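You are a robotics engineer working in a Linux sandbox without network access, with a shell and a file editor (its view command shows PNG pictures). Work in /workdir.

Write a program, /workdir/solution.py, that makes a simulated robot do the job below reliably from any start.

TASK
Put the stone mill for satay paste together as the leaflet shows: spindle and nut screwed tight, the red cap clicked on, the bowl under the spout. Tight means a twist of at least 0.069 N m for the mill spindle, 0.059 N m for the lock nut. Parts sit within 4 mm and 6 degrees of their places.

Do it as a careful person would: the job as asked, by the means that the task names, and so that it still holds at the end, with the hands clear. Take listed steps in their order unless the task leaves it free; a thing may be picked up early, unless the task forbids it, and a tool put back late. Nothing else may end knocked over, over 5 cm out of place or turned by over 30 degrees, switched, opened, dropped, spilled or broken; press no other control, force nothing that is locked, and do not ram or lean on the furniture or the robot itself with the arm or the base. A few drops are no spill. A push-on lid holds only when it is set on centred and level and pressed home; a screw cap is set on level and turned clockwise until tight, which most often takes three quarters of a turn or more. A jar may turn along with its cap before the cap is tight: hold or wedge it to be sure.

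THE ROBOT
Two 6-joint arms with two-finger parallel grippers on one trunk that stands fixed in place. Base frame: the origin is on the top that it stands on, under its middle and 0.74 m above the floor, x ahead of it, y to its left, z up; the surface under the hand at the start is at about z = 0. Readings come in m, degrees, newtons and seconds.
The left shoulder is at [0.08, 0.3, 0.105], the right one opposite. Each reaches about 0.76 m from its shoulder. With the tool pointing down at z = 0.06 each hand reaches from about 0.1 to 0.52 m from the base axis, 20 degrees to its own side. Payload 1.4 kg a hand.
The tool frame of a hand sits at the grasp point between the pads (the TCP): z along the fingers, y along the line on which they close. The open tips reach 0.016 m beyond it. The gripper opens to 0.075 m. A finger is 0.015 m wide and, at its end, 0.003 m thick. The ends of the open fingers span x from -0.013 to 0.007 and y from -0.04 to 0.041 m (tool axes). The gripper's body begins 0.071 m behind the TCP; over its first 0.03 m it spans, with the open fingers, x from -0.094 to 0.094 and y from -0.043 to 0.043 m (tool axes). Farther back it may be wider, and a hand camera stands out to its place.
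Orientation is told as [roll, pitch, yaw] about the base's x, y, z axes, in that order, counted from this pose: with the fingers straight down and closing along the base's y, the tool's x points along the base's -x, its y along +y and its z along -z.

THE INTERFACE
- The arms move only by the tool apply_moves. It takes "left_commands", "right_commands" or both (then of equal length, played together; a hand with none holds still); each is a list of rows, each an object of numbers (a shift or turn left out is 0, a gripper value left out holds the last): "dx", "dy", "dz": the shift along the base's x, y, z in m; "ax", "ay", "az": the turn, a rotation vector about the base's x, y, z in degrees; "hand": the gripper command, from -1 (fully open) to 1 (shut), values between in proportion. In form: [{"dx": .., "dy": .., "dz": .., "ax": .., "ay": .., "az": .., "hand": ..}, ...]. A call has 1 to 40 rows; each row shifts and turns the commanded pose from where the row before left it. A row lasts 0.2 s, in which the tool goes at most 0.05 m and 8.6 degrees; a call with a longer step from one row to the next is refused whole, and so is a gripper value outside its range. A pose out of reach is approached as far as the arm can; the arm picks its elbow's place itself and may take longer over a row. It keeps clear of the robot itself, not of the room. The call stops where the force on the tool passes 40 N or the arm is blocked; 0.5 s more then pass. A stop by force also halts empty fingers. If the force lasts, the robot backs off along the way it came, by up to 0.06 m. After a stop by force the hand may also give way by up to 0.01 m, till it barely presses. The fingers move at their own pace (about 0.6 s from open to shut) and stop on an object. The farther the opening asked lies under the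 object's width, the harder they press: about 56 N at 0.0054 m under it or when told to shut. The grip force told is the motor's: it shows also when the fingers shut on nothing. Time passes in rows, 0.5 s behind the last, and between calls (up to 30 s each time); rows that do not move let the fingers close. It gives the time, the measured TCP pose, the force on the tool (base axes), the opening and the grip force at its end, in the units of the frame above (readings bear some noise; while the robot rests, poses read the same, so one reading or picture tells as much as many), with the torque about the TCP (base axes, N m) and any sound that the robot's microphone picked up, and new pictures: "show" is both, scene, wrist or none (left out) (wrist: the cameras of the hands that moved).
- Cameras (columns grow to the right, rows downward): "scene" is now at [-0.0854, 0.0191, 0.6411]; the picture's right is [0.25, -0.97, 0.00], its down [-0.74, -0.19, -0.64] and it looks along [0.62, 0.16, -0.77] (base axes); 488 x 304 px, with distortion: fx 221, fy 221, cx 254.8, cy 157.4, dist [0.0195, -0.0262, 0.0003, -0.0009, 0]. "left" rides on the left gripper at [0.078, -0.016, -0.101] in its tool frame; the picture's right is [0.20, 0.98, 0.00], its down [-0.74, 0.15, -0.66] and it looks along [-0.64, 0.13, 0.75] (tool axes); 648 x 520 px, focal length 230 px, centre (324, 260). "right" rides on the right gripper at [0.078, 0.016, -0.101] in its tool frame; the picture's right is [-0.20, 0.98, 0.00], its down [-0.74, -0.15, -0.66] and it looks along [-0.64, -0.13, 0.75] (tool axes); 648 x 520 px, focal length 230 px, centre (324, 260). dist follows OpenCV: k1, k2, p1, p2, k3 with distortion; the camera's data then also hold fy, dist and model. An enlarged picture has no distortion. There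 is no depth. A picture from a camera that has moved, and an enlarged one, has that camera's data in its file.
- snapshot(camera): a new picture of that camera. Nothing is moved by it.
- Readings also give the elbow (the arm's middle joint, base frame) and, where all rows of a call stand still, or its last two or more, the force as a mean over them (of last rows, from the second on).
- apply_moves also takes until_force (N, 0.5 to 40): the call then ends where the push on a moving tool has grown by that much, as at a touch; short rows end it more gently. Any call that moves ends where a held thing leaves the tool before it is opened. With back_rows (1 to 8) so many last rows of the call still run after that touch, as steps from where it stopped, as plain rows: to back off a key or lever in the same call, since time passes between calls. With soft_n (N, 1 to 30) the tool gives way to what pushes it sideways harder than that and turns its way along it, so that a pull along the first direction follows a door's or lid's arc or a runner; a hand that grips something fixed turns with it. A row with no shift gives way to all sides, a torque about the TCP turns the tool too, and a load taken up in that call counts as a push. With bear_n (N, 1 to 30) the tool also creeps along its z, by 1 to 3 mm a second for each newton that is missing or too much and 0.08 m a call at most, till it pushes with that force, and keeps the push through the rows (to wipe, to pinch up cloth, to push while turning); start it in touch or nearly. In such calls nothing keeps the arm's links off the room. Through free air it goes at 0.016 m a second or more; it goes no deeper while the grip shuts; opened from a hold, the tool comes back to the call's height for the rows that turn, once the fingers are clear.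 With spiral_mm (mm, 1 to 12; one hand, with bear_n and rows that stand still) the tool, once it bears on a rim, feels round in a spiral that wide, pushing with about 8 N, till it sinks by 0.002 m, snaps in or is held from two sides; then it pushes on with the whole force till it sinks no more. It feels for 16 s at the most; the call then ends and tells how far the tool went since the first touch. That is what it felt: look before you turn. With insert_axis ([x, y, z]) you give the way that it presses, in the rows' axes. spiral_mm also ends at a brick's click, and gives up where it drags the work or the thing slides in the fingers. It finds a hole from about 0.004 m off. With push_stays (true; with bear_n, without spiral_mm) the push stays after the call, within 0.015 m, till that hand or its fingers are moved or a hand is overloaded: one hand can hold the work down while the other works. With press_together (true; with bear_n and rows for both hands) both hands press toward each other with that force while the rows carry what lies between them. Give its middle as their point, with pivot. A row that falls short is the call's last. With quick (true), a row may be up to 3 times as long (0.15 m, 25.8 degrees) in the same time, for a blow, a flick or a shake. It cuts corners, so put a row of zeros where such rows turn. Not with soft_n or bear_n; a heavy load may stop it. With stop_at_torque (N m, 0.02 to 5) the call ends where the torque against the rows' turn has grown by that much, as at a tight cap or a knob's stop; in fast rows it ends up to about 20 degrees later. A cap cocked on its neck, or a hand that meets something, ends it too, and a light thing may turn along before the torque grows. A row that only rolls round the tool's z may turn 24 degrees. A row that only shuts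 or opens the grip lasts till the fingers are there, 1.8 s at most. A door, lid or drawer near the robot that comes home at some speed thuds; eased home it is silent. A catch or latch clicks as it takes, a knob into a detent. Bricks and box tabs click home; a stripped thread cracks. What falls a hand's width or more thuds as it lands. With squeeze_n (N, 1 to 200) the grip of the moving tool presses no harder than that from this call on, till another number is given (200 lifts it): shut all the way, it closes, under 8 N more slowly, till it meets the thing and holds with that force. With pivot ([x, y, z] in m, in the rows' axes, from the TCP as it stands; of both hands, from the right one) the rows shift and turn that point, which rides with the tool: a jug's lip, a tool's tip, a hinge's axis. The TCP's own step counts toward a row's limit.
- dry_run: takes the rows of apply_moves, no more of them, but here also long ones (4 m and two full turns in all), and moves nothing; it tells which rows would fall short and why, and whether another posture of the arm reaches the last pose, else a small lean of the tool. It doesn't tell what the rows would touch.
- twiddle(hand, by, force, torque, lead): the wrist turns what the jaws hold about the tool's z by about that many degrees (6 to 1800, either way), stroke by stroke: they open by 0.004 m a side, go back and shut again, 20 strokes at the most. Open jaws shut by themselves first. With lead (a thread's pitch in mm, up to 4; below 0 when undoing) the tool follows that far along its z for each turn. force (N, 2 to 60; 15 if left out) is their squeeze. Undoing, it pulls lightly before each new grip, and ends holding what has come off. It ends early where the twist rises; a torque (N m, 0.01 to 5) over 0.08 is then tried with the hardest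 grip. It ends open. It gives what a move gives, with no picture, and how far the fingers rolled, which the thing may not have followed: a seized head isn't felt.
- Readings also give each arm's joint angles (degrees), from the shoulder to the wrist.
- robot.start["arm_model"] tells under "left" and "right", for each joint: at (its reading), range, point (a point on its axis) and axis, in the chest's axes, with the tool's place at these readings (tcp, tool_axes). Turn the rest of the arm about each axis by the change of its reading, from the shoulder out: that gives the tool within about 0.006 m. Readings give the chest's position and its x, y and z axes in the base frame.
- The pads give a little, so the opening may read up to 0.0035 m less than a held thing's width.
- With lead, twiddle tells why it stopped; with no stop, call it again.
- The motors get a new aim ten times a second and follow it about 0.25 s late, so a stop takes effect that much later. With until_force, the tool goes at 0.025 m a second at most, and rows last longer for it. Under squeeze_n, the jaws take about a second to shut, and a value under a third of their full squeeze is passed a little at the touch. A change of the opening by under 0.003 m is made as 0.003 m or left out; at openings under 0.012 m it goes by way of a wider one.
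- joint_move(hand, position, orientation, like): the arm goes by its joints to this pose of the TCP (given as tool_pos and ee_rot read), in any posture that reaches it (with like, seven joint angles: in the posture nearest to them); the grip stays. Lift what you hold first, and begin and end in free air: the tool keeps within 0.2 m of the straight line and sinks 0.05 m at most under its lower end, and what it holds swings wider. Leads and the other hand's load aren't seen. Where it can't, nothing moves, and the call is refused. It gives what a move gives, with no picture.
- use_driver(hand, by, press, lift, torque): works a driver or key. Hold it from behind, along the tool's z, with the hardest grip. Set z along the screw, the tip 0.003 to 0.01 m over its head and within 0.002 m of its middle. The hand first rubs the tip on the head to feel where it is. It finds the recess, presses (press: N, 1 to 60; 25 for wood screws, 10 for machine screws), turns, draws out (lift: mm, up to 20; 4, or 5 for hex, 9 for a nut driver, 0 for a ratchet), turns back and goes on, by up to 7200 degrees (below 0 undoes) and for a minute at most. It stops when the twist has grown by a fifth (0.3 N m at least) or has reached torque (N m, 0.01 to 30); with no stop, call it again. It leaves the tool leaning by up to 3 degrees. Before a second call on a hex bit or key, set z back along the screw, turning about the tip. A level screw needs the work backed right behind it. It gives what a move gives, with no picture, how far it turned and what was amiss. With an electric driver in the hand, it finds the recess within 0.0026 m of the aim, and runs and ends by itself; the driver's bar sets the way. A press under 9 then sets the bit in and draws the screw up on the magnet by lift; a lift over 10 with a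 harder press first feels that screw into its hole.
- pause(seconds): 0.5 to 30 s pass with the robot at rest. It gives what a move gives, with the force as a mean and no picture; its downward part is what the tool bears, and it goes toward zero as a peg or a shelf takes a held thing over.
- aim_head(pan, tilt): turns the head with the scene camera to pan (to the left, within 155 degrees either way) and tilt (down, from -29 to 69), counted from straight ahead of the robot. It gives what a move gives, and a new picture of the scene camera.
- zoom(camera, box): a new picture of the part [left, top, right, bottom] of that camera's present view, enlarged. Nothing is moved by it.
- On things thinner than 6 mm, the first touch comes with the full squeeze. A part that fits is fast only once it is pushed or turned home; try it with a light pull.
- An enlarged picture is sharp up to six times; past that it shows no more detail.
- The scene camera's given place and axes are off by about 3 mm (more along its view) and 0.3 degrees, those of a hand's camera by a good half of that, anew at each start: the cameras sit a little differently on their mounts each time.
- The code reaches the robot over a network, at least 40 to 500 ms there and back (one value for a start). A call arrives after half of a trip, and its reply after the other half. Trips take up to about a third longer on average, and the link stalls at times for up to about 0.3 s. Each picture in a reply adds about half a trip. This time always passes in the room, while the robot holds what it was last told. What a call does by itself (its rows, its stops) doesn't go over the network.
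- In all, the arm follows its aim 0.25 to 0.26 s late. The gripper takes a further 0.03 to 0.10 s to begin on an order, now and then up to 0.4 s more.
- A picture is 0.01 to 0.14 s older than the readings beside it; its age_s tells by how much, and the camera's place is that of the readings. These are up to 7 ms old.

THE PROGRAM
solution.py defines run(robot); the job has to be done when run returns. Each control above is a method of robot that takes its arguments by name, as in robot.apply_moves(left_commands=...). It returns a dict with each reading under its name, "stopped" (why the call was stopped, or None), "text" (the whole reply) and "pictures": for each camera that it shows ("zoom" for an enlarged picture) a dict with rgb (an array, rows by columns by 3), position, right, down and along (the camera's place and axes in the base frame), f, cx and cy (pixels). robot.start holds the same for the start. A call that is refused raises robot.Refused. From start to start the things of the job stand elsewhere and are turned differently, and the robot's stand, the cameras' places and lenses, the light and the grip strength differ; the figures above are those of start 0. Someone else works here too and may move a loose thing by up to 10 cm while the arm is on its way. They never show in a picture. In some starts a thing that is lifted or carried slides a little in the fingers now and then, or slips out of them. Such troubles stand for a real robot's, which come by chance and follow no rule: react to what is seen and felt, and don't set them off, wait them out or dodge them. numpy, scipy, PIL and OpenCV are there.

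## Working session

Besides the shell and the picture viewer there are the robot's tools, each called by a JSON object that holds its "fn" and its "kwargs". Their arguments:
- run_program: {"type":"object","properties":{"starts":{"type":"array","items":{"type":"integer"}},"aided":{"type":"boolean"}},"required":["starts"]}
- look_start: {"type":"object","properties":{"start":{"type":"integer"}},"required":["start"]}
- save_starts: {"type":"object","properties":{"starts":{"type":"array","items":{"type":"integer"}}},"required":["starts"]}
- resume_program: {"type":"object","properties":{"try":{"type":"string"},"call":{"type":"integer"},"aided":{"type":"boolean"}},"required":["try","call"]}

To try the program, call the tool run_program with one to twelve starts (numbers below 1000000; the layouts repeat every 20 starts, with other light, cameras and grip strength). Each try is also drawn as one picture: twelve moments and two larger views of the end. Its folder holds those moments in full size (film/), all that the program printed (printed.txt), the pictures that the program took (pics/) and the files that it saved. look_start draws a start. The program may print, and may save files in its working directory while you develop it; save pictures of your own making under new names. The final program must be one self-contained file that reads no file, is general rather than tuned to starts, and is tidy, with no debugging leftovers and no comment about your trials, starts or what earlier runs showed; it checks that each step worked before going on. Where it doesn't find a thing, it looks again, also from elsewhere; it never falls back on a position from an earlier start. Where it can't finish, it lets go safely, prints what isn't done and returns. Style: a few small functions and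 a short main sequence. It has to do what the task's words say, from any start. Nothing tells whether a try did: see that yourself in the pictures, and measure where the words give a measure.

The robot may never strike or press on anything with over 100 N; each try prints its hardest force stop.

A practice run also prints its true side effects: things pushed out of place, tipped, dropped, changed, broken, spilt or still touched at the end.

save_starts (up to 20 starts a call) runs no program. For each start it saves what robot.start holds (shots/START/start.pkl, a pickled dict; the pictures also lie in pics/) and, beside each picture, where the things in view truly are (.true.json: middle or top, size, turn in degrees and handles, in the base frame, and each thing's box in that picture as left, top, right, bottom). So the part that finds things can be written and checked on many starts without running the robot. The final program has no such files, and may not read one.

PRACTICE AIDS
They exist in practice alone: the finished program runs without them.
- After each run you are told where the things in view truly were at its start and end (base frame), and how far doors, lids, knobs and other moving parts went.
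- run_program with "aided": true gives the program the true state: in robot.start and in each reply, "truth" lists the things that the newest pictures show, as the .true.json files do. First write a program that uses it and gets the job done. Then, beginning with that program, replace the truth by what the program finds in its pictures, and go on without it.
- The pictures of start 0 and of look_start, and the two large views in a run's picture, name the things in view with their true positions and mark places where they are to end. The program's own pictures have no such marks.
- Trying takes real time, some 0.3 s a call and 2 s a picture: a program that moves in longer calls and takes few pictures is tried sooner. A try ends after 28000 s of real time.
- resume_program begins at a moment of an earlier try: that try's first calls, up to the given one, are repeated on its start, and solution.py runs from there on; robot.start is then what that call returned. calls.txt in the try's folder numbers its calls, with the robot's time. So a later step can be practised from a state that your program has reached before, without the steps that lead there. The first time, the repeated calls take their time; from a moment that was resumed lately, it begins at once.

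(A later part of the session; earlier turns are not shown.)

```bash
cd /workdir && cat src/5_shop* && sed -n 1,190p src/6_skills*
```

```text
# ---------------------------------------------------------------- the workplace

TABLE = np.mgrid[0.04:0.69:0.02, -0.64:0.65:0.02, 0:1].reshape(3, -1).T


class Shop:
    """The robot and all that stands around it."""

    def __init__(self, robot):
        self.robot, self.belief, self.random = robot, Belief(), np.random.default_rng(0)
        self.arms = [Arm(self, name) for name in ("left", "right")]
        self.lenses = robot.start["pictures"]
        self.neck = self.belief.fix(Body(), None, camera_pose(self.lenses["scene"]), np.zeros(6))
        self.head = self.belief.fix(Body("scene"), self.neck, self.neck.pose(), (3, 3, 4, 0.3, 0.3, 0.3))
        self.mill, self.board = Body("mill", MILL), Body("board", BOARD)
        self.parts = kit(self.mill)
        self.spindle, _, self.stone, self.crank, self.peg, _, self.nut, self.grip, self.cap, _, _ = self.parts

    def known(self):
        return [thing for thing in (self.mill, self.board, *self.parts) if thing.placed]

    def due(self, part):
        """Whether all that comes before a part is fitted."""
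        return all(map(Part.fitted, self.parts[:self.parts.index(part)]))

    def room(self, points, part=None):
        """How far points lie from all that a part could rest on. The spindle goes into the rack on the board."""
        room = points[..., 2]
        for thing in (self.board, self.mill, *filter(Part.fitted, self.parts)):
            blocks = thing.shape.blocks[:1 if part is self.spindle and thing is self.board else None]
            room = np.minimum(room, distances(put(inv(thing.pose()), points), blocks).min(0))
        return room

    def in_reach(self, places):
        """Whether places are within the part of the table that lies between the robot and the leaflet."""
        x, y, _ = put(inv(self.board.pose()), places).T
        return (y < np.where(np.abs(x) < 0.3, 0.2, 0.27)) & (np.abs(places[..., :2] - (0.36, 0)) < (0.33, 0.65)).all(-1)

    def ground(self):
        """Spots on all the surfaces within reach."""
        spots = np.concatenate([TABLE + (0, 0, z) for z in np.arange(0.002, 0.2, 0.008)])
        return spots[(self.room(spots) > 0) & (self.room(spots - (0, 0, 0.008)) <= 0) & self.in_reach(spots)]

    def turn_head(self, pan):
        picture = self.robot.aim_head(pan=pan, tilt=55)["pictures"]["scene"]
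        self.neck.local = camera_pose(picture)
        return View(picture, self.head)

    def panorama(self):
        """A sharp view of the whole table."""
        size = self.lenses["scene"]["rgb"].shape[1::-1]
        boxes = [size * np.array([(u, v), (u + 0.24, v + 0.24)]) for v in (0.23, 0.46, 0.69) for u in (0.035, 0.265, 0.495, 0.725)]
        tiles = [self.robot.zoom(camera="scene", box=box.ravel().astype(int).tolist())["pictures"]["zoom"] for box in boxes]
        return View(mosaic(self.robot.snapshot(camera="scene")["pictures"]["scene"], tiles), self.head)

    def picture(self, camera, points=None):
        """A new view; with points, enlarged on them."""
        if points is None:
            return View(self.robot.snapshot(camera=camera.name)["pictures"][camera.name], camera)
        lens = self.lenses[camera.name]
        size, local = np.array(lens["rgb"].shape[1::-1]), put(inv(camera.pose()), points)
        pixels = (local[:, :2] / local[:, 2:].clip(0.01) * lens["f"] + (lens["cx"], lens["cy"])).clip(0, size)
        box = (size * np.clip(1.2 * (np.ptp(pixels, axis=0) / size).max(), 0.2 if camera is self.head else 0.33, 0.8)).astype(int)
        corner = ((pixels.min(0) + pixels.max(0) - box) / 2).clip(0, size - box).astype(int)
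        return View(self.robot.zoom(camera=camera.name, box=np.r_[corner, corner + box].tolist())["pictures"]["zoom"], camera)

    def screens(self, view, body):
        """The triangles of all that may hide a body."""
        others = [(thing.shape, thing.pose()) for thing in self.known() if thing is not body]
        others += [(join(CARRIAGE, fingers(arm.opening, 0.5 if view.camera is arm.camera else 3)), arm.hand.pose())
                   for arm in self.arms if arm.hand is not body]
        others += [(LIMB, arm.parent.pose() @ frame) for arm in self.arms for frame in links(arm.q + arm.offsets)[1:3]]
        return [put(T, shape.triangles) for shape, T in others if view.shows(view.pixels(T, shape.points[::9])).any()]

    def measure(self, view, body, least=0.38):
        """Whether a body shows about where it is thought to be; if so, the belief is corrected."""
        return self.belief.measure(view, body, self.screens(view, body), least) >= least

    def clearances(self, arm, centres, radii, ignore=()):
        """How far sets of balls on an arm keep from each block of the surroundings, with the blocks as the first axis."""
        y = -arm.side * 0.3
        robot = np.array([(-0.07, -0.07, 0, 0.07, 0.07, 0.7, 0.07), (-0.01, -0.37, 0, 0.13, -0.23, 0.15, 0.07), (-0.01, 0.23, 0, 0.13, 0.37, 0.15, 0.07),
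                          (-0.1, y - 0.07, 0, 0.15, y + 0.07, 0.5, 0), (0.1, y - 0.1, 0.27, 0.42, y + 0.1, 0.55, 0), (-2, -2, -1, 2, 2, 0, 0)])
        solids = [(np.eye(4), robot)]
        if self.board.placed:
            solids += [(self.board.pose() @ pose((0, 0.195, 0), about(0, -35 * DEG)), np.array([(-0.35, 0, 0, 0.35, 0.2, 0.4, 0)])),
                       (self.board.pose(), np.array([(-1, -1, 0, -0.6, 1, 1, 0)]))]
        solids += [(thing.pose(), thing.shape.blocks) for thing in self.known() if thing is not arm.held and thing not in ignore]
        gaps = []
        for T, blocks in solids:
            local = put(inv(T), centres).astype("f4")
            near = (distances(local, [np.r_[blocks[:, :3].min(0), blocks[:, 3:6].max(0), 0]])[0] - radii < 0.04)
            apart = np.full((len(blocks), *near.shape), 0.04, "f4")
            apart[:, near] = distances(local[near], blocks) - np.broadcast_to(radii, near.shape)[near]
            gaps.append(apart.min(-1))
        return np.concatenate(gaps)

    def awkwardness(self, arm, hands, opening, lift, ignore=()):
        """A cost for each pose of the hand and the way down to it: infinite where it cannot be."""
        _, first, same = np.unique(np.round(hands.reshape(-1, 16) * 2000 + 0.123), axis=0, return_index=True, return_inverse=True)
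        poses = hands.reshape(-1, 4, 4)[first]
        q = arm.solve(raised(poses, np.c_[[0, lift]]))
        cost = arm.strain(q).mean(0) + np.where(np.abs(poses[:, 2, 1]) < 0.2, 20 * poses[:, 2, 1] ** 2, np.inf)
        free = np.isfinite(cost)
        if free.any():
            gaps = self.clearances(arm, *arm.balls(q[:, free], opening), ignore).min(1)
            cost[free] += np.where(gaps.min(0) > -0.3 * MM, 2 * ((1 - gaps / 0.012).clip(0) ** 2).sum(0), np.inf)
        return cost[same.ravel()].reshape(hands.shape[:-2])


# ---------------------------------------------------------------- choosing how to hold

SPINS = np.arange(-180, 180, 10) * DEG
LEANS = np.arange(-180, 180, 7.5) * DEG


def grasps(part):
    """Poses of the hand on a part, in its frame."""
    return pose(part.hold, aim(SPINS[:, None], LEANS).reshape(-1, 3, 3)) @ pose(-PINCH)


def hover(part):
    return max(0.05, part.height - part.hold[2] + 0.025)


def span(part):
    return min(WIDEST, part.width + 0.022)


def placing(shop, arm, part, seat, options, out=0.0):
    """The cost of putting a part in a seat, for each of its spins there and each of these grasps."""
    lift = (seat.hover() - seat.pose())[2, 3] - out
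    cost = shop.awkwardness(arm, raised(seat.pose(SPINS), out)[:, None] @ options, part.width + 0.012, lift, [part])
    return cost + (part.keyed and seat is part.seat) * (np.abs(SPINS) + 0.7 * (SPINS != 0))[:, None]


def plan(shop, part, start, seat):
    """The cost, arm and grasp of the best way to take a part from a pose to a seat."""
    options, choices = grasps(part), [(np.inf, None, None)]
    for arm in shop.arms:
        sag = (part is shop.stone) * 20 * max(0, np.linalg.norm((start - arm.foot)[:3, 3]) - 0.45)
        taking = shop.awkwardness(arm, start @ options, span(part), hover(part)) + sag
        index = np.flatnonzero(np.isfinite(taking))
        if len(index):
            cost = taking[index] + placing(shop, arm, part, seat, options[index]).min(0)
            choices.append((cost.min(), arm, options[index[cost.argmin()]]))
    return min(choices, key=lambda choice: choice[0])


def rests(shop, part):
    """Seats on free spots of the board: upright, and for a turned part also lying in various directions."""
    spots = np.mgrid[-300:301:20, -130:131:20, 9:10].reshape(3, -1).T
    disc = np.mgrid[-1:1:13j, -1:1:13j, 0:1].reshape(3, -1).T
    disc = disc[np.linalg.norm(disc, axis=1) <= 1] * (0.1 if part is shop.crank else 0.045 + part.width / 2) + (0, 0, 3 * MM)
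    places = put(shop.board.pose(), spots * MM)
    crowded = (shop.clearances(shop.arms[0], places[:, None] + disc, np.zeros(len(disc)), [part]) < 2 * MM).sum(0)
    seats, radius = [], np.abs(part.shape.points[:, 1]).max() / MM
    for arm in shop.arms:
        spot = spots[np.argmin(crowded + np.linalg.norm(places - (0.3, arm.side * 0.12, 0), axis=1))]
        if part.height < 2.1 * part.width or part.keyed:
            seats.append(Seat(shop.board, spot, 4, 5))
        if part.height > part.width / 2 and not part.keyed:
            turns = about(2, SPINS[::3]) @ about(1, 90 * DEG)
            seats += [Seat(shop.board, spot + (0, 0, radius) - turn @ part.hold / MM, 4, 5, turn=turn) for turn in turns]
    return seats


def relay(shop, part):
    """A rest by way of which a part that lies badly gets to its seat."""
    def cost(rest):
        there = plan(shop, part, part.pose(), rest)[0]
        return there + min(20, plan(shop, part, rest.pose(), part.seat)[0]) if np.isfinite(there) else there

    return min(rests(shop, part), key=cost)


def sweep(shop, arm, part, hand):
    """The longest clockwise run of poses round a part's axis, from a pose of the hand on it, that the arm makes with ease."""
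    hands = part.pose() @ pose(turn=about(2, np.arange(150, -151, -7.5) * DEG)) @ inv(part.pose()) @ hand
    cost = shop.awkwardness(arm, hands, part.width + 0.012, 0.02, [part])
    easy = cost < cost.min() + 0.6
    runs = np.cumsum(~easy)
    return hands[easy & (runs == np.bincount(runs[easy], minlength=1).argmax())], cost.min()


# ---------------------------------------------------------------- looking

def corners(*bodies):
    return np.concatenate([put(body.pose(), body.shape.points[::7]) for body in bodies])


def calibrate(shop, arm):
    """Learn where the fingers are for the camera, and the joints' offsets, from a few looks at the mill."""
    middle = shop.mill.pose()[:3, 3]
    toward = np.arctan2(*(middle - arm.foot[:3, 3])[1::-1])
    for turn, lean, back, height in ((0, 40, 0.12, 0.13), (35, 25, 0.08, 0.09), (-35, 30, 0.06, 0.09)):
        heading = toward + turn * DEG
        arm.travel(arm.bend(pose(middle + (-back * np.cos(heading), -back * np.sin(heading), height), aim(heading, lean * DEG))))
        bearings(shop, arm)
        shop.measure(shop.picture(arm.camera, put(arm.hand.pose(), [(0, -0.05, 0.02), (0, 0.05, -0.03)])), arm.hand)
    arm.travel(arm.rest)


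def bearings(shop, arm):
    """Pin a hand's camera down by a wide look at the mill and the board."""
    view = shop.picture(arm.camera)
    for body in (shop.mill, shop.board):
        shop.measure(view, body)
    return view


def track(shop, view, body, spread, frame=None):
    """Measure a body; where it does not show, allow that it has moved by the spread, and measure again."""
    if shop.measure(view, body):
        return True
    doubt = shop.belief.doubt.copy()
    shop.belief.loosen(body, spread, frame)
    if not shop.measure(view, body, 0.5):
        shop.belief.doubt = doubt
        return False
    return True


def stir(shop, spin=2):
    """Allow that a touch has turned the stone or the crank, or has tipped the crank over the stone's edge."""
    shop.belief.loosen(shop.mill, (0.4, 0.4, 0, 0, 0, 0.2))
    for part in (shop.stone, shop.crank):
        if part.fitted():
            shop.belief.loosen(part, (0.2, 0.2, 0, 0, 0, spin))
    if shop.crank.fitted():
        shop.belief.loosen(shop.crank, (0, 0, 0, 0.4, 1 if shop.nut.fitted() else 3, 0), shop.crank.pose() @ pose((25.8 * MM, 0, 0)))


def inspect(shop, camera, part):
    """Look at a part that has been put down, and at the stone and the crank on the spindle."""
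    turning = [other for other in (shop.stone, shop.crank) if other.fitted()]
    view = shop.picture(camera, corners(part, *turning))
    shop.measure(view, shop.mill)
    seen = {other: track(shop, view, other, (0, 0, 0, 0, 0, 25)) for other in turning}
    return seen[part] if part in seen else shop.measure(view, part)


def watch(shop, arm, part, seat):
    """See how a held part sits in the fingers and over a seat, through the hand's camera and the head's."""
    if not holds(arm, part):
        raise Trouble("it slipped out of the fingers")
    pinch = arm.hand.pose() @ pose(PINCH)
    shop.belief.loosen(part, (1, 0.1, 1, 0.1, 2, 0.1), pinch)
    points = np.r_[corners(part), put(seat.pose(0, seat.entry), np.r_[np.eye(3), -np.eye(3)] * 0.02)]
    bearings(shop, arm)
    near, far = shop.picture(arm.camera, points), shop.picture(shop.head, points)
    track(shop, near, part, (6, 0, 6, 0, 15, 0), pinch)
    shop.measure(far, shop.mill)
    if seat.host is shop.crank and not (shop.measure(near, shop.crank) | track(shop, far, shop.crank, (0, 0, 0, 0, 2, 15))):
        raise Trouble("the crank is not where it was")
    for view in (near, far) if seat.host not in (shop.crank, shop.board) else ():
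        shop.measure(view, seat.host)
    shop.measure(far, part)


# ---------------------------------------------------------------- handling

def holds(arm, part):
    return abs(arm.opening - part.width + 1.5 * MM) < 3.5 * MM


def approach(shop, arm, part, grasp):
    """Bring the open fingers round a part, looking at it on the way."""
    arm.open(span(part))
    expected = part.pose() @ grasp
    arm.travel(arm.bend(raised(expected, hover(part))))
    bearings(shop, arm)
    for height, must_show in ((0.4 * hover(part), True), (0, True), (0, False)):
        seen = shop.measure(shop.picture(arm.camera, corners(part)), part)
        goal = part.pose() @ grasp
        if must_show and not seen or (np.abs(gap(expected, goal) / UNITS) > 12).any():
            raise Trouble("it does not lie as it did")
        arm.settle(arm.bend(raised(goal, height)) if height else goal, 2 * MM if height else 0.9 * MM)


def grab(arm, part, squeeze):
    arm.shut(squeeze)
    if not holds(arm, part):
        raise Trouble("the fingers missed it")


def take(shop, arm, part, grasp):
    """Pick a part up. The fingers centre it and square it between them."""
    approach(shop, arm, part, grasp)
    grab(arm, part, part.squeeze)
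    T = inv(arm.hand.pose()) @ part.pose()
    up = unit(T[:3, 2] * (1, 0, 1))
    side = unit(np.cross(up, T[:3, 0]))
    T = pose(put(T, part.hold) * (1, 0, 1), np.c_[np.cross(side, up), side, up]) @ pose(-part.hold)
    lift = hover(part) + part.fitted() * part.seat.entry
    shop.belief.fix(part, arm.hand, arm.hand.pose() @ T, (0.7, 0.25, 0.7, 0.4, 1.5, 0.4), arm.hand.pose() @ pose(PINCH))
    shop.belief.loosen(part, (0, 0, 0, 0, 0, 2 * part.keyed), part.pose() @ pose(part.hold))
    arm.held = part
    arm.settle(raised(arm.hand.pose(), lift), 8 * MM)
```

```bash
cd /workdir && sed -n 190,400p src/6_skills*
```

```text
def best_spin(shop, arm, part, seat):
    cost = placing(shop, arm, part, seat, inv(part.local)[None], 4 * MM)[:, 0]
    if not np.isfinite(cost.min()):
        raise Trouble("it lies badly in the fingers")
    return SPINS[cost.argmin()]


def feed(arm, part, seat, spin, aside):
    """Feed a held part into a seat, till it stalls with the command some way ahead or is down to the stop."""
    out = seat.out(part)
    for _ in range(40):
        step = 3 * MM if out > seat.entry - 1.5 * MM else np.clip(min(0.6 * out, 2 * (seat.entry - out)), 5 * MM, 14 * MM)
        goal = seat.pose(spin, max(out - step, seat.stop - 1.5 * MM))
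        if arm.follow(arm.solve(pose(aside) @ goal @ inv(part.local)), 3 * MM)["stopped"]:
            break
        before, out = out, seat.out(part)
        say('feed', out / MM, -arm.pressure() @ seat.outward() / MM, gap(pose(aside) @ seat.pose(spin, out), part.pose()) / UNITS)
        if out < seat.stop or before - out < 1 * MM and -arm.pressure() @ seat.outward() > 12 * MM:
            break


def caught(shop, arm, part):
    """Give a held part a first stroke on its thread, and tell by a light pull whether the thread has taken it."""
    path = arm.solve(sweep(shop, arm, part, arm.hand.pose())[0])
    arm.follow(path[np.abs(path - arm.q).sum(1).argmin()::-1])
    arm.follow(path, stop_at_torque=0.12)
    arm.relax()
    before = part.seat.out(part)
    arm.follow(arm.solve(raised(arm.hand.pose(), 16 * MM)), 5 * MM)
    say('pull', before / MM, part.seat.out(part) / MM)
    return part.seat.out(part) < before + 7 * MM


def insert(shop, arm, part, seat, spin):
    """Line a held part up over a seat and feed it in. Where it sticks, draw it back and try again a little aside."""
    def over(height):
        return pose(aside + (0, 0, height)) @ seat.pose(spin, seat.entry) @ inv(part.local)

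    for attempt in range(8):
        aside = about(2, 2.4 * attempt)[:, 0] * 0.8 * MM * np.sqrt(max(0, attempt - 1))
        watch(shop, arm, part, seat)
        arm.settle(over(0.012), 1 * MM)
        for height in (0.007, 0.002):
            watch(shop, arm, part, seat)
            for rest in (0.0025, 0):
                arm.follow(arm.solve(over(height + rest)))
                say('down', gap(over(height + rest), arm.hand.pose()) / UNITS)
        truth(shop, part)
        arm.tare()
        feed(arm, part, seat, spin, aside)
        stir(shop, 3 * (seat.host is shop.crank))
        watch(shop, arm, part, seat)
        truth(shop, part)
        if "snap" in arm.heard or seat.out(part) < seat.home and (seat is not part.seat or not part.screwed or caught(shop, arm, part)):
            return
        say('STUCK', part.name, seat.out(part) / MM)
        arm.relax()
        arm.settle(pose(seat.outward() * (seat.entry - seat.out(part) + 0.008)) @ arm.hand.pose(), 3 * MM)
        stir(shop, 3 * (seat.host is shop.crank))
        spin = seat.spin(part) if part.screwed else spin
    raise Trouble("it does not go in")


def withdraw(shop, arm, part):
    """Let go of a part, and see that it has stayed where it was put."""
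    arm.lift_off(hover(part))
    stir(shop, 3)
    bearings(shop, arm)
    seen = inspect(shop, arm.camera, part)
    arm.travel(arm.rest)
    if not inspect(shop, shop.head, part) | seen:
        raise Trouble("it is not where it was left")
    for other in shop.parts:
        if other is part or other.keyed and other.fitted(): truth(shop, other)


def click(arm, cap):
    """Press the held cap down on its pin, and tell whether it has snapped on."""
    while "snap" not in arm.heard and -arm.pressure()[2] < 0.09 and np.linalg.norm((cap.pose() - cap.seat.pose())[:3, 3]) < 9 * MM:
        reply = arm.follow([arm.solve(cap.seat.pose(cap.seat.spin(cap), cap.seat.out(cap) - 6 * MM) @ inv(cap.local))] * 3, 3 * MM)
        say('press', cap.seat.out(cap) / MM, arm.pressure() / MM, reply.get("heard"), gap(cap.seat.pose(cap.seat.spin(cap)), cap.pose()) / UNITS)
        if reply["stopped"]:
            break
    return "snap" in arm.heard


def set_down(shop, arm, part, seat):
    """Carry a held part to a seat, and leave it there."""
    spin = best_spin(shop, arm, part, seat)
    arm.travel(seat.hover(spin) @ inv(part.local))
    for stage in seat.stages:
        insert(shop, arm, part, stage, spin)
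    if seat is shop.cap.seat:
        part.fast = click(arm, part)
    out = seat.out(part) if part.screwed else 0
    shop.belief.fix(part, seat.host, seat.pose(seat.spin(part), out), (0.5, 0.5, 2, 1.5, 1.5, 2 * part.keyed))
    withdraw(shop, arm, part)


def carry(shop, part):
    """Take a part to its seat, by way of a rest where no one grasp serves for both ends."""
    seat = None
    while seat is not part.seat:
        seat = part.seat if plan(shop, part, part.pose(), part.seat)[0] < 8 else relay(shop, part)
        cost, arm, grasp = plan(shop, part, part.pose(), seat)
        if not np.isfinite(cost):
            raise Trouble("there is no way to hold it")
        say('PLAN', part.name, arm.name, 'cost %.1f' % cost, 'lean %.0f' % (np.arccos(-grasp[2, 2]) / DEG), arm.solve(part.pose() @ grasp) / DEG, 'seat' if seat is part.seat else 'REST')
        take(shop, arm, part, grasp)
        set_down(shop, arm, part, seat)


def tighten(shop, part):
    """Turn a part down its thread, stroke by stroke, till the twist has stopped two strokes running."""
    pinch, choices = put(part.pose(), part.hold), []
    for arm in shop.arms:
        heading = np.arctan2(*(pinch - arm.foot[:3, 3])[1::-1])
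        choices += [(*sweep(shop, arm, part, pose(pinch, aim(heading, lean * DEG)) @ pose(-PINCH)), arm) for lean in range(25, 75, 5)]
    hands, _, arm = max(choices, key=lambda choice: len(choice[0]) - 6 * choice[1])
    stroke, stops = inv(part.pose()) @ hands, 0
    say('TIGHTEN', arm.name, len(hands), 'lean %.0f' % (np.arccos(-hands[0, 2, 2]) / DEG))
    approach(shop, arm, part, stroke[0])
    for count in range(1, 60):
        grab(arm, part, part.squeeze)
        stops = stops + 1 if "torque" in str(arm.follow(arm.solve(part.pose() @ stroke[1:]), stop_at_torque=0.12)["stopped"]) else 0
        if stops == 2:
            break
        arm.relax()
        arm.open(part.width + 0.012)
        part.nudge(np.eye(6)[2] * (stops == 0) * -PITCH * len(stroke) / 48)
        path = arm.solve(part.pose() @ stroke)
        arm.follow(path[np.abs(path - arm.q).sum(1).argmin()::-1])
        if count % 5 == 0:
            shop.belief.loosen(part, (0, 0, 1, 0, 0, 0))
            bearings(shop, arm)
            shop.measure(shop.picture(arm.camera, corners(part)), part)
            truth(shop, part)
        arm.settle(part.pose() @ stroke[0], 1.5 * MM)
    shop.belief.loosen(part, (0, 0, 1, 0, 0, 0))
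    withdraw(shop, arm, part)
    if stops < 2 or abs(part.seat.out(part)) > 2.5 * MM:
        raise Trouble("it is not tight")
    shop.belief.fix(part, part.seat.host, part.seat.pose(), (0.15, 0.15, 0.2, 0.15, 0.15, 0))
    part.fast = True


def swing(shop, part, handle):
    """Turn the stone or the crank on the spindle, by a handle, toward the spout: as far as one grasp gets it."""
    seat, spin = part.seat, part.seat.spin(part)
    spins = np.linspace(spin, 0, 2 + int(abs(spin) / (7.5 * DEG)))
    options, choices = grasps(handle), []
    hands = seat.pose(spins)[:, None] @ inv(part.pose()) @ handle.pose() @ options
    for arm in shop.arms:
        worst = np.maximum.accumulate(shop.awkwardness(arm, hands, span(handle), hover(handle), [part]))
        cost = worst + 2 * np.abs(spins)[:, None] + (spins != 0)[:, None]
        end, best = np.unravel_index(np.argmin(cost), cost.shape)
        choices.append((cost.min(), arm, end, options[best]))
    _, arm, end, grasp = min(choices, key=lambda choice: choice[0])
    say('SWING', part.name, arm.name, spin / DEG, spins[end] / DEG)
    approach(shop, arm, handle, grasp)
    grab(arm, handle, 20)
    turns = seat.pose(np.linspace(seat.spin(part), spins[end], end + 2)) @ inv(seat.pose(seat.spin(part)))
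    hands = turns @ arm.hand.pose()
    arm.follow(arm.solve(hands), 0.01)
    arm.settle(hands[-1], 1 * MM)
    part.local = inv(seat.host.pose()) @ turns[-1] @ part.pose()
    stir(shop, 2)
    withdraw(shop, arm, handle)


def align(shop, part, handle, within):
    for _ in range(6):
        if abs(part.seat.spin(part)) < within:
            return
        swing(shop, part, handle)
    raise Trouble("it does not stay turned toward the spout")
```

```bash
cd /workdir && cat src/7_find* src/8_main*
```

```text
# ---------------------------------------------------------------- finding things

Match, first = namedtuple("Match", "weight score pose"), itemgetter(0)
NO_MATCH, TILTS = Match(-np.inf, 0.0, None), (0, 18, 45, 72, 92, 180)


def orientations(tilts, step, keyed):
    """Orientations at these tilts, about a step apart; a keyed thing's differ in their spin as well."""
    return np.concatenate([about(2, np.arange(0, 360, step / (keyed or abs(np.sin(tilt * DEG)) + 1e-3)) * DEG) @ about(0, tilt * DEG) for tilt in tilts])


def middle(shape):
    return (shape.points.min(0) + shape.points.max(0)) / 2


def off_colour(view, part, tints):
    """A penalty for colours that are not the part's."""
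    tint = np.array(TINTS[part.name])
    slack = np.array((0.3, 0.05, 0.06)) + 0.2 * np.abs(tint)
    return 0.07 * np.log1p((((tints - view.camera.wood - tint) / slack) ** 2).sum(-1) ** 2 / 2)


def stretches(view, T, pixels):
    """For points on an outline, the share that each has in its stretch of 3 mm."""
    _, same, counts = np.unique(pixels * np.linalg.norm(view.eye(T)) / view.f // (3 * MM), axis=0, return_inverse=True, return_counts=True)
    return 1 / counts[same.ravel()]


def weigh(T, shares, score):
    """The weight of a match: how well it agrees, over what length, and less for a thing that does not stand upright."""
    return (score - 0.05 * (T[2, 2] < 0.99) - 0.05 * (T[2, 2] < -0.5)) * shares.sum()


def near(spots, place, reach):
    return np.linalg.norm(spots[:, :2] - place[:2], axis=1) < reach


def scan(view, thing, turns, spots):
    """Poses of a thing in these orientations, resting about these spots, at which it meets many edges: the best first."""
    shape, eye, stride, height = thing.shape, view.camera.pose()[:3, 3], 1 + int(view.f > 500), np.median(spots[:, 2])
    half, centre = int(0.07 * view.f / stride), middle(shape)
    maps = view.edge_maps(stride + 1)[:, ::stride, ::stride]
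    maps = np.array([np.pad(np.where(view.open[::stride, ::stride], m - 0.5 * cv2.blur(m, (15, 15)), 0.35), 2 * half) for m in maps])
    tints = np.pad(view.logs[::stride, ::stride] @ TINT, ((2 * half,) * 2, (2 * half,) * 2, (0, 0)))
    hope = maps.max(0) > 0.36
    if thing.name in TINTS:
        hope &= cv2.erode(off_colour(view, thing, cv2.blur(tints, (3, 3))), np.ones((7, 7))) < 0.08

    def placed(pixel, turn):
        ray, level = view.ray(pixel), height - ((shape.points - centre) @ turn[2]).min()
        return pose(eye + ray * (level - eye[2]) / min(ray[2], -0.01) - turn @ centre, turn)

    def mean(layers, pixels):
        origins = ((pixels / stride).round().astype(int) + half).clip(0, view.size // stride + 2 * half)
        return sum(layer[v:v + 2 * half, u:u + 2 * half] for layer, (u, v) in zip(layers, origins)) / len(origins)

    def best_in(cell, turn):
        T = placed(cell * stride, turn)
        index = contour(shape, view.eye(T))
        pixels, normals, _ = view.trace(shape, T, index[::1 + len(index) // 90])
        votes = mean([maps[d] for d in directions(normals)], pixels)
        if thing.name in TINTS:
            votes -= off_colour(view, thing, mean(repeat(tints), view.pixels(T, skin(shape, view.eye(T), count=16))))
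        v, u = np.unravel_index(votes.argmax(), votes.shape)
        return weigh(T, stretches(view, T, view.pixels(T, shape.points[index])), votes.max() - 0.25), placed((cell + (u, v) - half) * stride, turn)

    found = []
    for u, v in np.mgrid[half:maps.shape[2] - 3 * half:2 * half, half:maps.shape[1] - 3 * half:2 * half].reshape(2, -1).T:
        if hope[v + half:v + 3 * half, u + half:u + 3 * half].sum() > 10 and near(spots, put(placed((u * stride, v * stride), turns[0]), centre), 0.08).any():
            best = [pair for pair in (best_in(np.array((u, v)), turn) for turn in turns) if near(spots, put(pair[1], centre), 0.03).any()]
            found += best[:1] + sorted(best[1:], key=first)[-3:]
    return [T for _, T in sorted(found, key=first, reverse=True)]


def supported(shop, view, part, T):
    """The pose, if there is one, at which a part is in its seat or lies on something, and looks as it does at pose T."""
    ray = unit(put(T, middle(part.shape)) - view.camera.pose()[:3, 3])
    poses = pose(np.arange(50, -60, -1.5)[:, None] * MM * ray) @ T
    misses = part.seat.miss(poses)
    if shop.due(part) and misses.min() < 3 * MM:
        return [poses[misses.argmin()]]
    points = put(poses, part.shape.points[::1 + len(part.shape.points) // 40])
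    first_free = np.argmax(shop.room(points, part).min(1) > -1 * MM)
    return [poses[first_free]] if first_free and shop.in_reach(points[first_free, points[0, :, 2].argmin()]) else []


def judge(view, part, T, screens):
    """Fit a part to a view from a pose, and see how well it agrees: in its outline, in the worst direction too, and in colour."""
    tilt = 0.5 if T[2, 2] > 0.999 and not part.keyed else 8
    root = adjoint(pose(middle(part.shape))) * (5, 5, 4, tilt, tilt, 8) * UNITS
    slack = max(1.5, 0.7 * MM * view.f / np.linalg.norm(view.eye(T)))
    for reaches in ((8, 5.5, 4, 2.7), (3.3, 2, 1.3)):
        T = fit(view, part.shape, T, T, root @ root.T, screens, np.multiply(reaches, slack)).pose
    index = view.outline(part.shape, T, screens)
    tints = view.tints(T, skin(part.shape, view.eye(T), [put(inv(T), screen) for screen in screens]))
    if len(tints) < 6 or len(index) < 12:
        return NO_MATCH
    pixels, normals, _ = view.trace(part.shape, T, index)
    offset, clear = view.edges_near(pixels, normals, 1.3 * slack)
    shares, agreement = stretches(view, T, pixels), clear * np.exp(-(offset / slack) ** 2)
    worst = np.linalg.eigvals(np.linalg.solve(normals.T * shares @ normals + 0.2 * np.eye(2), normals.T * shares * agreement @ normals)).real.min()
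    score = (np.average(agreement, weights=shares) + worst) / 2 - off_colour(view, part, tints.mean(0))
    return Match(weigh(T, shares, score - 0.3), score, T)


def likeliest(shop, view, part, starts):
    """The best match of a part from these poses."""
    screens = shop.screens(view, part)
    matches = [judge(view, part, T, screens) for start in starts for T in supported(shop, view, part, start)]
    return max(matches, key=first, default=NO_MATCH)


def twins(part, T):
    """A pose, and the others about the same middle that a part could be mistaken for."""
    turns = T[:3, :3] @ about(2 if part.keyed else 0, (0, np.pi))
    turns = turns if part.keyed else np.r_[turns, orientations(TILTS, 25, False)]
    shifts = pose(np.outer((-12, -8, -4, 4, 8, 12), (0, 0, MM)))
    return np.r_[pose(put(T, middle(part.shape)), turns) @ pose(-middle(part.shape)), T @ shifts, [part.pose()]]


def adopt(shop, view, part, T):
    """Settle how a part lies that shows at about this pose. If it matches well, take it into the belief."""
    match = likeliest(shop, view, part, twins(part, T))
    say('MATCH', view.camera.name, part.name, '%.2f %.0f' % (match.score, match.weight))
    if match.score < 0.5 or match.weight < 4:
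        return False
    tilt = 4 if match.pose[2, 2] > 0.99 else 12
    host = part.seat.host if shop.due(part) and part.seat.miss(match.pose) < 3 * MM else None
    shop.belief.fix(part, host, match.pose, (*[2 if host else 12] * 2, 7, tilt, tilt, 12), pose(put(match.pose, middle(part.shape))))
    shop.measure(view, part)
    view.wipe(part.shape, part.pose(), shop.screens(view, part))
    say('FOUND', part.name, '%.2f %.0f' % (match.score, match.weight), put(part.pose(), middle(part.shape)) / MM, 'tilt %.0f' % (np.arccos(part.pose()[2, 2]) / DEG), host and 'in seat')
    return True


def spot(shop, view, part, spots):
    """The best match of a part about these spots, or in its seat."""
    turns = orientations((0, 105, -105), 10, True) if part is shop.crank else orientations(TILTS[:1 if part.keyed else None], 20, False)
    levels = spots[:, 2] // 0.06
    starts = [T for level in set(levels) for T in scan(view, part, turns, spots[levels == level])[:8 if level else 50]]
    if shop.due(part) and near(spots, part.seat.pose()[:3, 3], 0.05).any():
        starts += [T @ pose(turn=turn) for T in part.seat.way_in(3 if part.keyed else 16) for turn in about(2, SPINS[::1 if part.keyed else 99])]
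    return likeliest(shop, view, part, starts + [part.pose()])


def discover(shop, view, parts):
    """Search a view for these parts, and take the clearest matches first."""
    spots = shop.ground()
    for match, part in sorted(((spot(shop, view, part, spots), part) for part in parts), key=lambda pair: -pair[0].score):
        if match.score > 0.4:
            adopt(shop, view, part, match.pose)


def clean(shop, view):
    """Make a view ready for a search: wipe the edges of all that is known."""
    for thing in shop.known():
        view.wipe(thing.shape, thing.pose(), shop.screens(view, thing))
    return view


def balance(shop, view):
    """Note how the board's wood looks to a camera."""
    T, points = shop.board.pose(), np.mgrid[-0.38:0.38:40j, -0.15:0.15:16j, BOARD_TOP:1:1j].reshape(3, -1).T
    tints = view.tints(T, points[~hidden(put(T, points), view.camera.pose()[:3, 3], np.concatenate(shop.screens(view, shop.board)))])
    view.camera.wood = np.median(tints, 0) if len(tints) > 20 else shop.head.wood


def find_mill(shop):
    """See that the mill is about where it was, or else turn the head till it shows."""
    def there():
        return track(shop, shop.picture(shop.head, corners(shop.mill)), shop.mill, (8, 8, 0, 0, 0, 5))

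    if shop.mill.placed and there():
        return
    doubt = np.diag((10, 10, 0.3, 0.05, 0.05, 5) * UNITS) ** 2
    for pan in (0, 25, -25):
        view = shop.turn_head(pan)
        starts = scan(view, shop.mill, orientations([0], 6, True), TABLE + (0, 0, BOARD_TOP))[:30]
        for best in sorted((fit(view, MILL, T, T, doubt) for T in starts), key=lambda f: -f.score)[:2]:
            shop.belief.fix(shop.mill, None, best.pose, (6, 6, 0.3, 0.05, 0.05, 3))
            say('MILL', '%.2f' % best.score, best.pose[:3, 3] / MM)
            if there():
                return
    raise Trouble("the mill is nowhere to be seen")


def survey(shop):
    """Look over the whole table with the head, and find the mill, its board and all loose parts afresh."""
    loose = [part for part in shop.parts if not part.fitted()]
    for part in loose:
        part.forget()
    find_mill(shop)
    view = shop.panorama()
    if not shop.board.placed:
        shop.belief.fix(shop.board, None, shop.mill.pose() @ pose((0.04, -0.04, -MILL_TOP)), (15, 15, 0.3, 0.05, 0.05, 3))
    if not shop.measure(view, shop.board):
        shop.board.forget()
        raise Trouble("the board is not under the mill")
    shop.measure(view, shop.mill)
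    balance(shop, view)
    discover(shop, clean(shop, view), loose)
    return view


def lookout(shop, part, spots):
    """Bring a hand's camera to where it sees most of these spots, from another side than the head. Tell which it sees."""
    heading, lean, back = shop.random.uniform((-np.pi, -35 * DEG, 0.11), (np.pi, 35 * DEG, 0.15), (400, 3)).T
    spots, choices = spots + (0, 0, 0.008), [(0, None, None, np.zeros(len(spots), bool))]
    hands = pose(shop.random.choice(spots, len(back)), aim(heading, lean)) @ pose(np.outer(back, (0, 0, -1)))
    screens = np.concatenate([put(thing.pose(), thing.shape.triangles) for thing in shop.known() if thing is not part])
    for arm in shop.arms:
        cost = shop.awkwardness(arm, hands, WIDEST, 0.01)
        for k in np.flatnonzero(cost < 0.8)[:40]:
            camera = hands[k] @ arm.camera.local
            rays = spots - camera[:3, 3]
            seen = (unit(rays) @ camera[:3, 2] > 0.72) & (np.linalg.norm(rays, axis=1) < 0.33) & (unit(rays)[:, 2] < -0.5)
            seen[seen] = ~hidden(spots[seen], camera[:3, 3], np.r_[screens, put(hands[k], join(CARRIAGE, fingers(arm.opening, 4)).triangles)])
            parallax = np.linalg.norm(np.cross(unit(rays), unit(spots - shop.head.pose()[:3, 3])), axis=1)
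            choices.append(((0.7 + parallax.clip(0, 0.7))[seen].sum() * (1 - 0.3 * cost[k]), arm, hands[k], seen))
    _, arm, hand, seen = max(choices, key=first)
    if arm:
        arm.travel(hand)
    return arm, seen


def search(shop, part, spots, looks):
    """Look over these spots with the hands' cameras till a part shows."""
    while looks and len(spots):
        arm, seen = lookout(shop, part, spots)
        part.forget()
        if not arm:
            break
        view = bearings(shop, arm)
        balance(shop, view)
        match = spot(shop, clean(shop, view), part, spots[seen])
        say('LOOK', part.name, arm.name, seen.sum(), len(seen), '%.2f %.0f' % (match.score, match.weight))
        if match.score > 0.35:
            adopt(shop, clean(shop, shop.picture(arm.camera, put(match.pose, part.shape.points))), part, match.pose)
        arm.travel(arm.rest)
        if part.placed:
            shop.measure(shop.picture(shop.head, corners(part)), part)
            truth(shop, part)
            return True
        spots, looks = spots[~seen], looks - 1
    return False


def locate(shop, part):
    """See from close by how a part lies: where it was, where the head sees its like, where the head cannot see, or anywhere."""
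    def confirmed():
        return part.placed and search(shop, part, spots[near(spots, put(part.pose(), middle(part.shape)), 0.035)], 1)

    spots = shop.ground()
    if confirmed():
        return
    view = survey(shop)
    for _ in range(3):
        if confirmed():
            return
        discover(shop, view, [part])
    part.forget()
    blind = hidden(spots + (0, 0, 0.008), shop.head.pose()[:3, 3], np.concatenate(shop.screens(view, part)))
    if not (search(shop, part, spots[blind], 5) or search(shop, part, spots, 12)):
        raise Trouble("it is nowhere to be seen")


# ---------------------------------------------------------------- the job

def prepare(shop):
    survey(shop)
    for arm in shop.arms:
        calibrate(shop, arm)


def install(shop, part):
    """Do one step of the leaflet, or what is left of it."""
    if not part.fitted():
        locate(shop, part)
    loose = part.seat.out(part) > (part.seat.home if part.screwed else 4.5 * MM) or part is shop.cap
    if not part.fitted() or loose and not part.fast:
        carry(shop, part)
    if part.screwed and not part.fast:
        tighten(shop, part)
    if part is shop.cap and not part.fast:
        raise Trouble("it has not clicked on")
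    if part.keyed:
        align(shop, part, part, (3 if part is shop.stone else 7) * DEG)
    if shop.cap.fast:
        align(shop, shop.crank, shop.grip, 1.5 * DEG)
    if part.seat.out(part) > 4.5 * MM:
        raise Trouble("it does not sit in its place")


def recheck(shop, part):
    """See that a part is still in its seat, and put it back if it is not."""
    if part.fitted() and not inspect(shop, shop.head, part):
        part.forget()
    install(shop, part)


def clear_hands(shop):
    """Put down what a hand still holds, and bring both hands to rest."""
    for arm in shop.arms:
        part = arm.held
        if part and "snap" in arm.heard:
            part.fast = shop.belief.fix(part, part.seat.host, part.seat.pose(), np.ones(6)).placed
        elif part and holds(arm, part):
            arm.relax()
            arm.follow(arm.solve(arm.bend(raised(arm.hand.pose(), 0.05))), 0.012)
            set_down(shop, arm, part, min(rests(shop, part), key=lambda seat: placing(shop, arm, part, seat, inv(part.local)[None], 4 * MM).min()))
        elif part:
            part.forget()
        if arm.pinching or np.linalg.norm(gap(arm.hand.pose(), arm.rest)[:3]) > 0.05:
            arm.lift_off(0.05)
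            arm.travel(arm.rest)


def review(shop, part):
    """After trouble, see where the mill is and how its stone and crank are turned, and trust nothing about the part."""
    find_mill(shop)
    stir(shop, 5)
    inspect(shop, shop.head, shop.mill)
    if not part.fast:
        part.forget()


def persist(shop, step, *part, tries=8):
    """Do a step; after any trouble, clear the hands, look again and go on from there."""
    for attempt in range(tries):
        try:
            clear_hands(shop)
            if attempt and part:
                review(shop, *part)
            step(shop, *part)
            return True
        except (Trouble, shop.robot.Refused, ValueError) as trouble:
            tell(*(p.name + ":" for p in part), trouble)
            if not isinstance(trouble, Trouble): say(traceback.format_exc()[-900:])
    return False


def let_go(shop):
    """Give up safely: what a hand holds is lowered till it touches, and left there."""
    for arm in shop.arms:
        if arm.held:
            arm.command([{"dz": -0.008}] * 35, until_force=10)
            arm.tare()
        arm.lift_off(0.08)


def run(robot):
    shop = Shop(robot)
    steps = [(prepare,), *[(install, part) for part in shop.parts], *[(recheck, part) for part in (shop.peg, *shop.parts[-2:])]]
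    for done, step in enumerate(steps):
        if not persist(shop, *step):
            let_go(shop)
            print("Not done:", ", ".join(dict.fromkeys(part.name for _, *parts in steps[done:] for part in parts)))
            return
    print("The mill is put together.")
```

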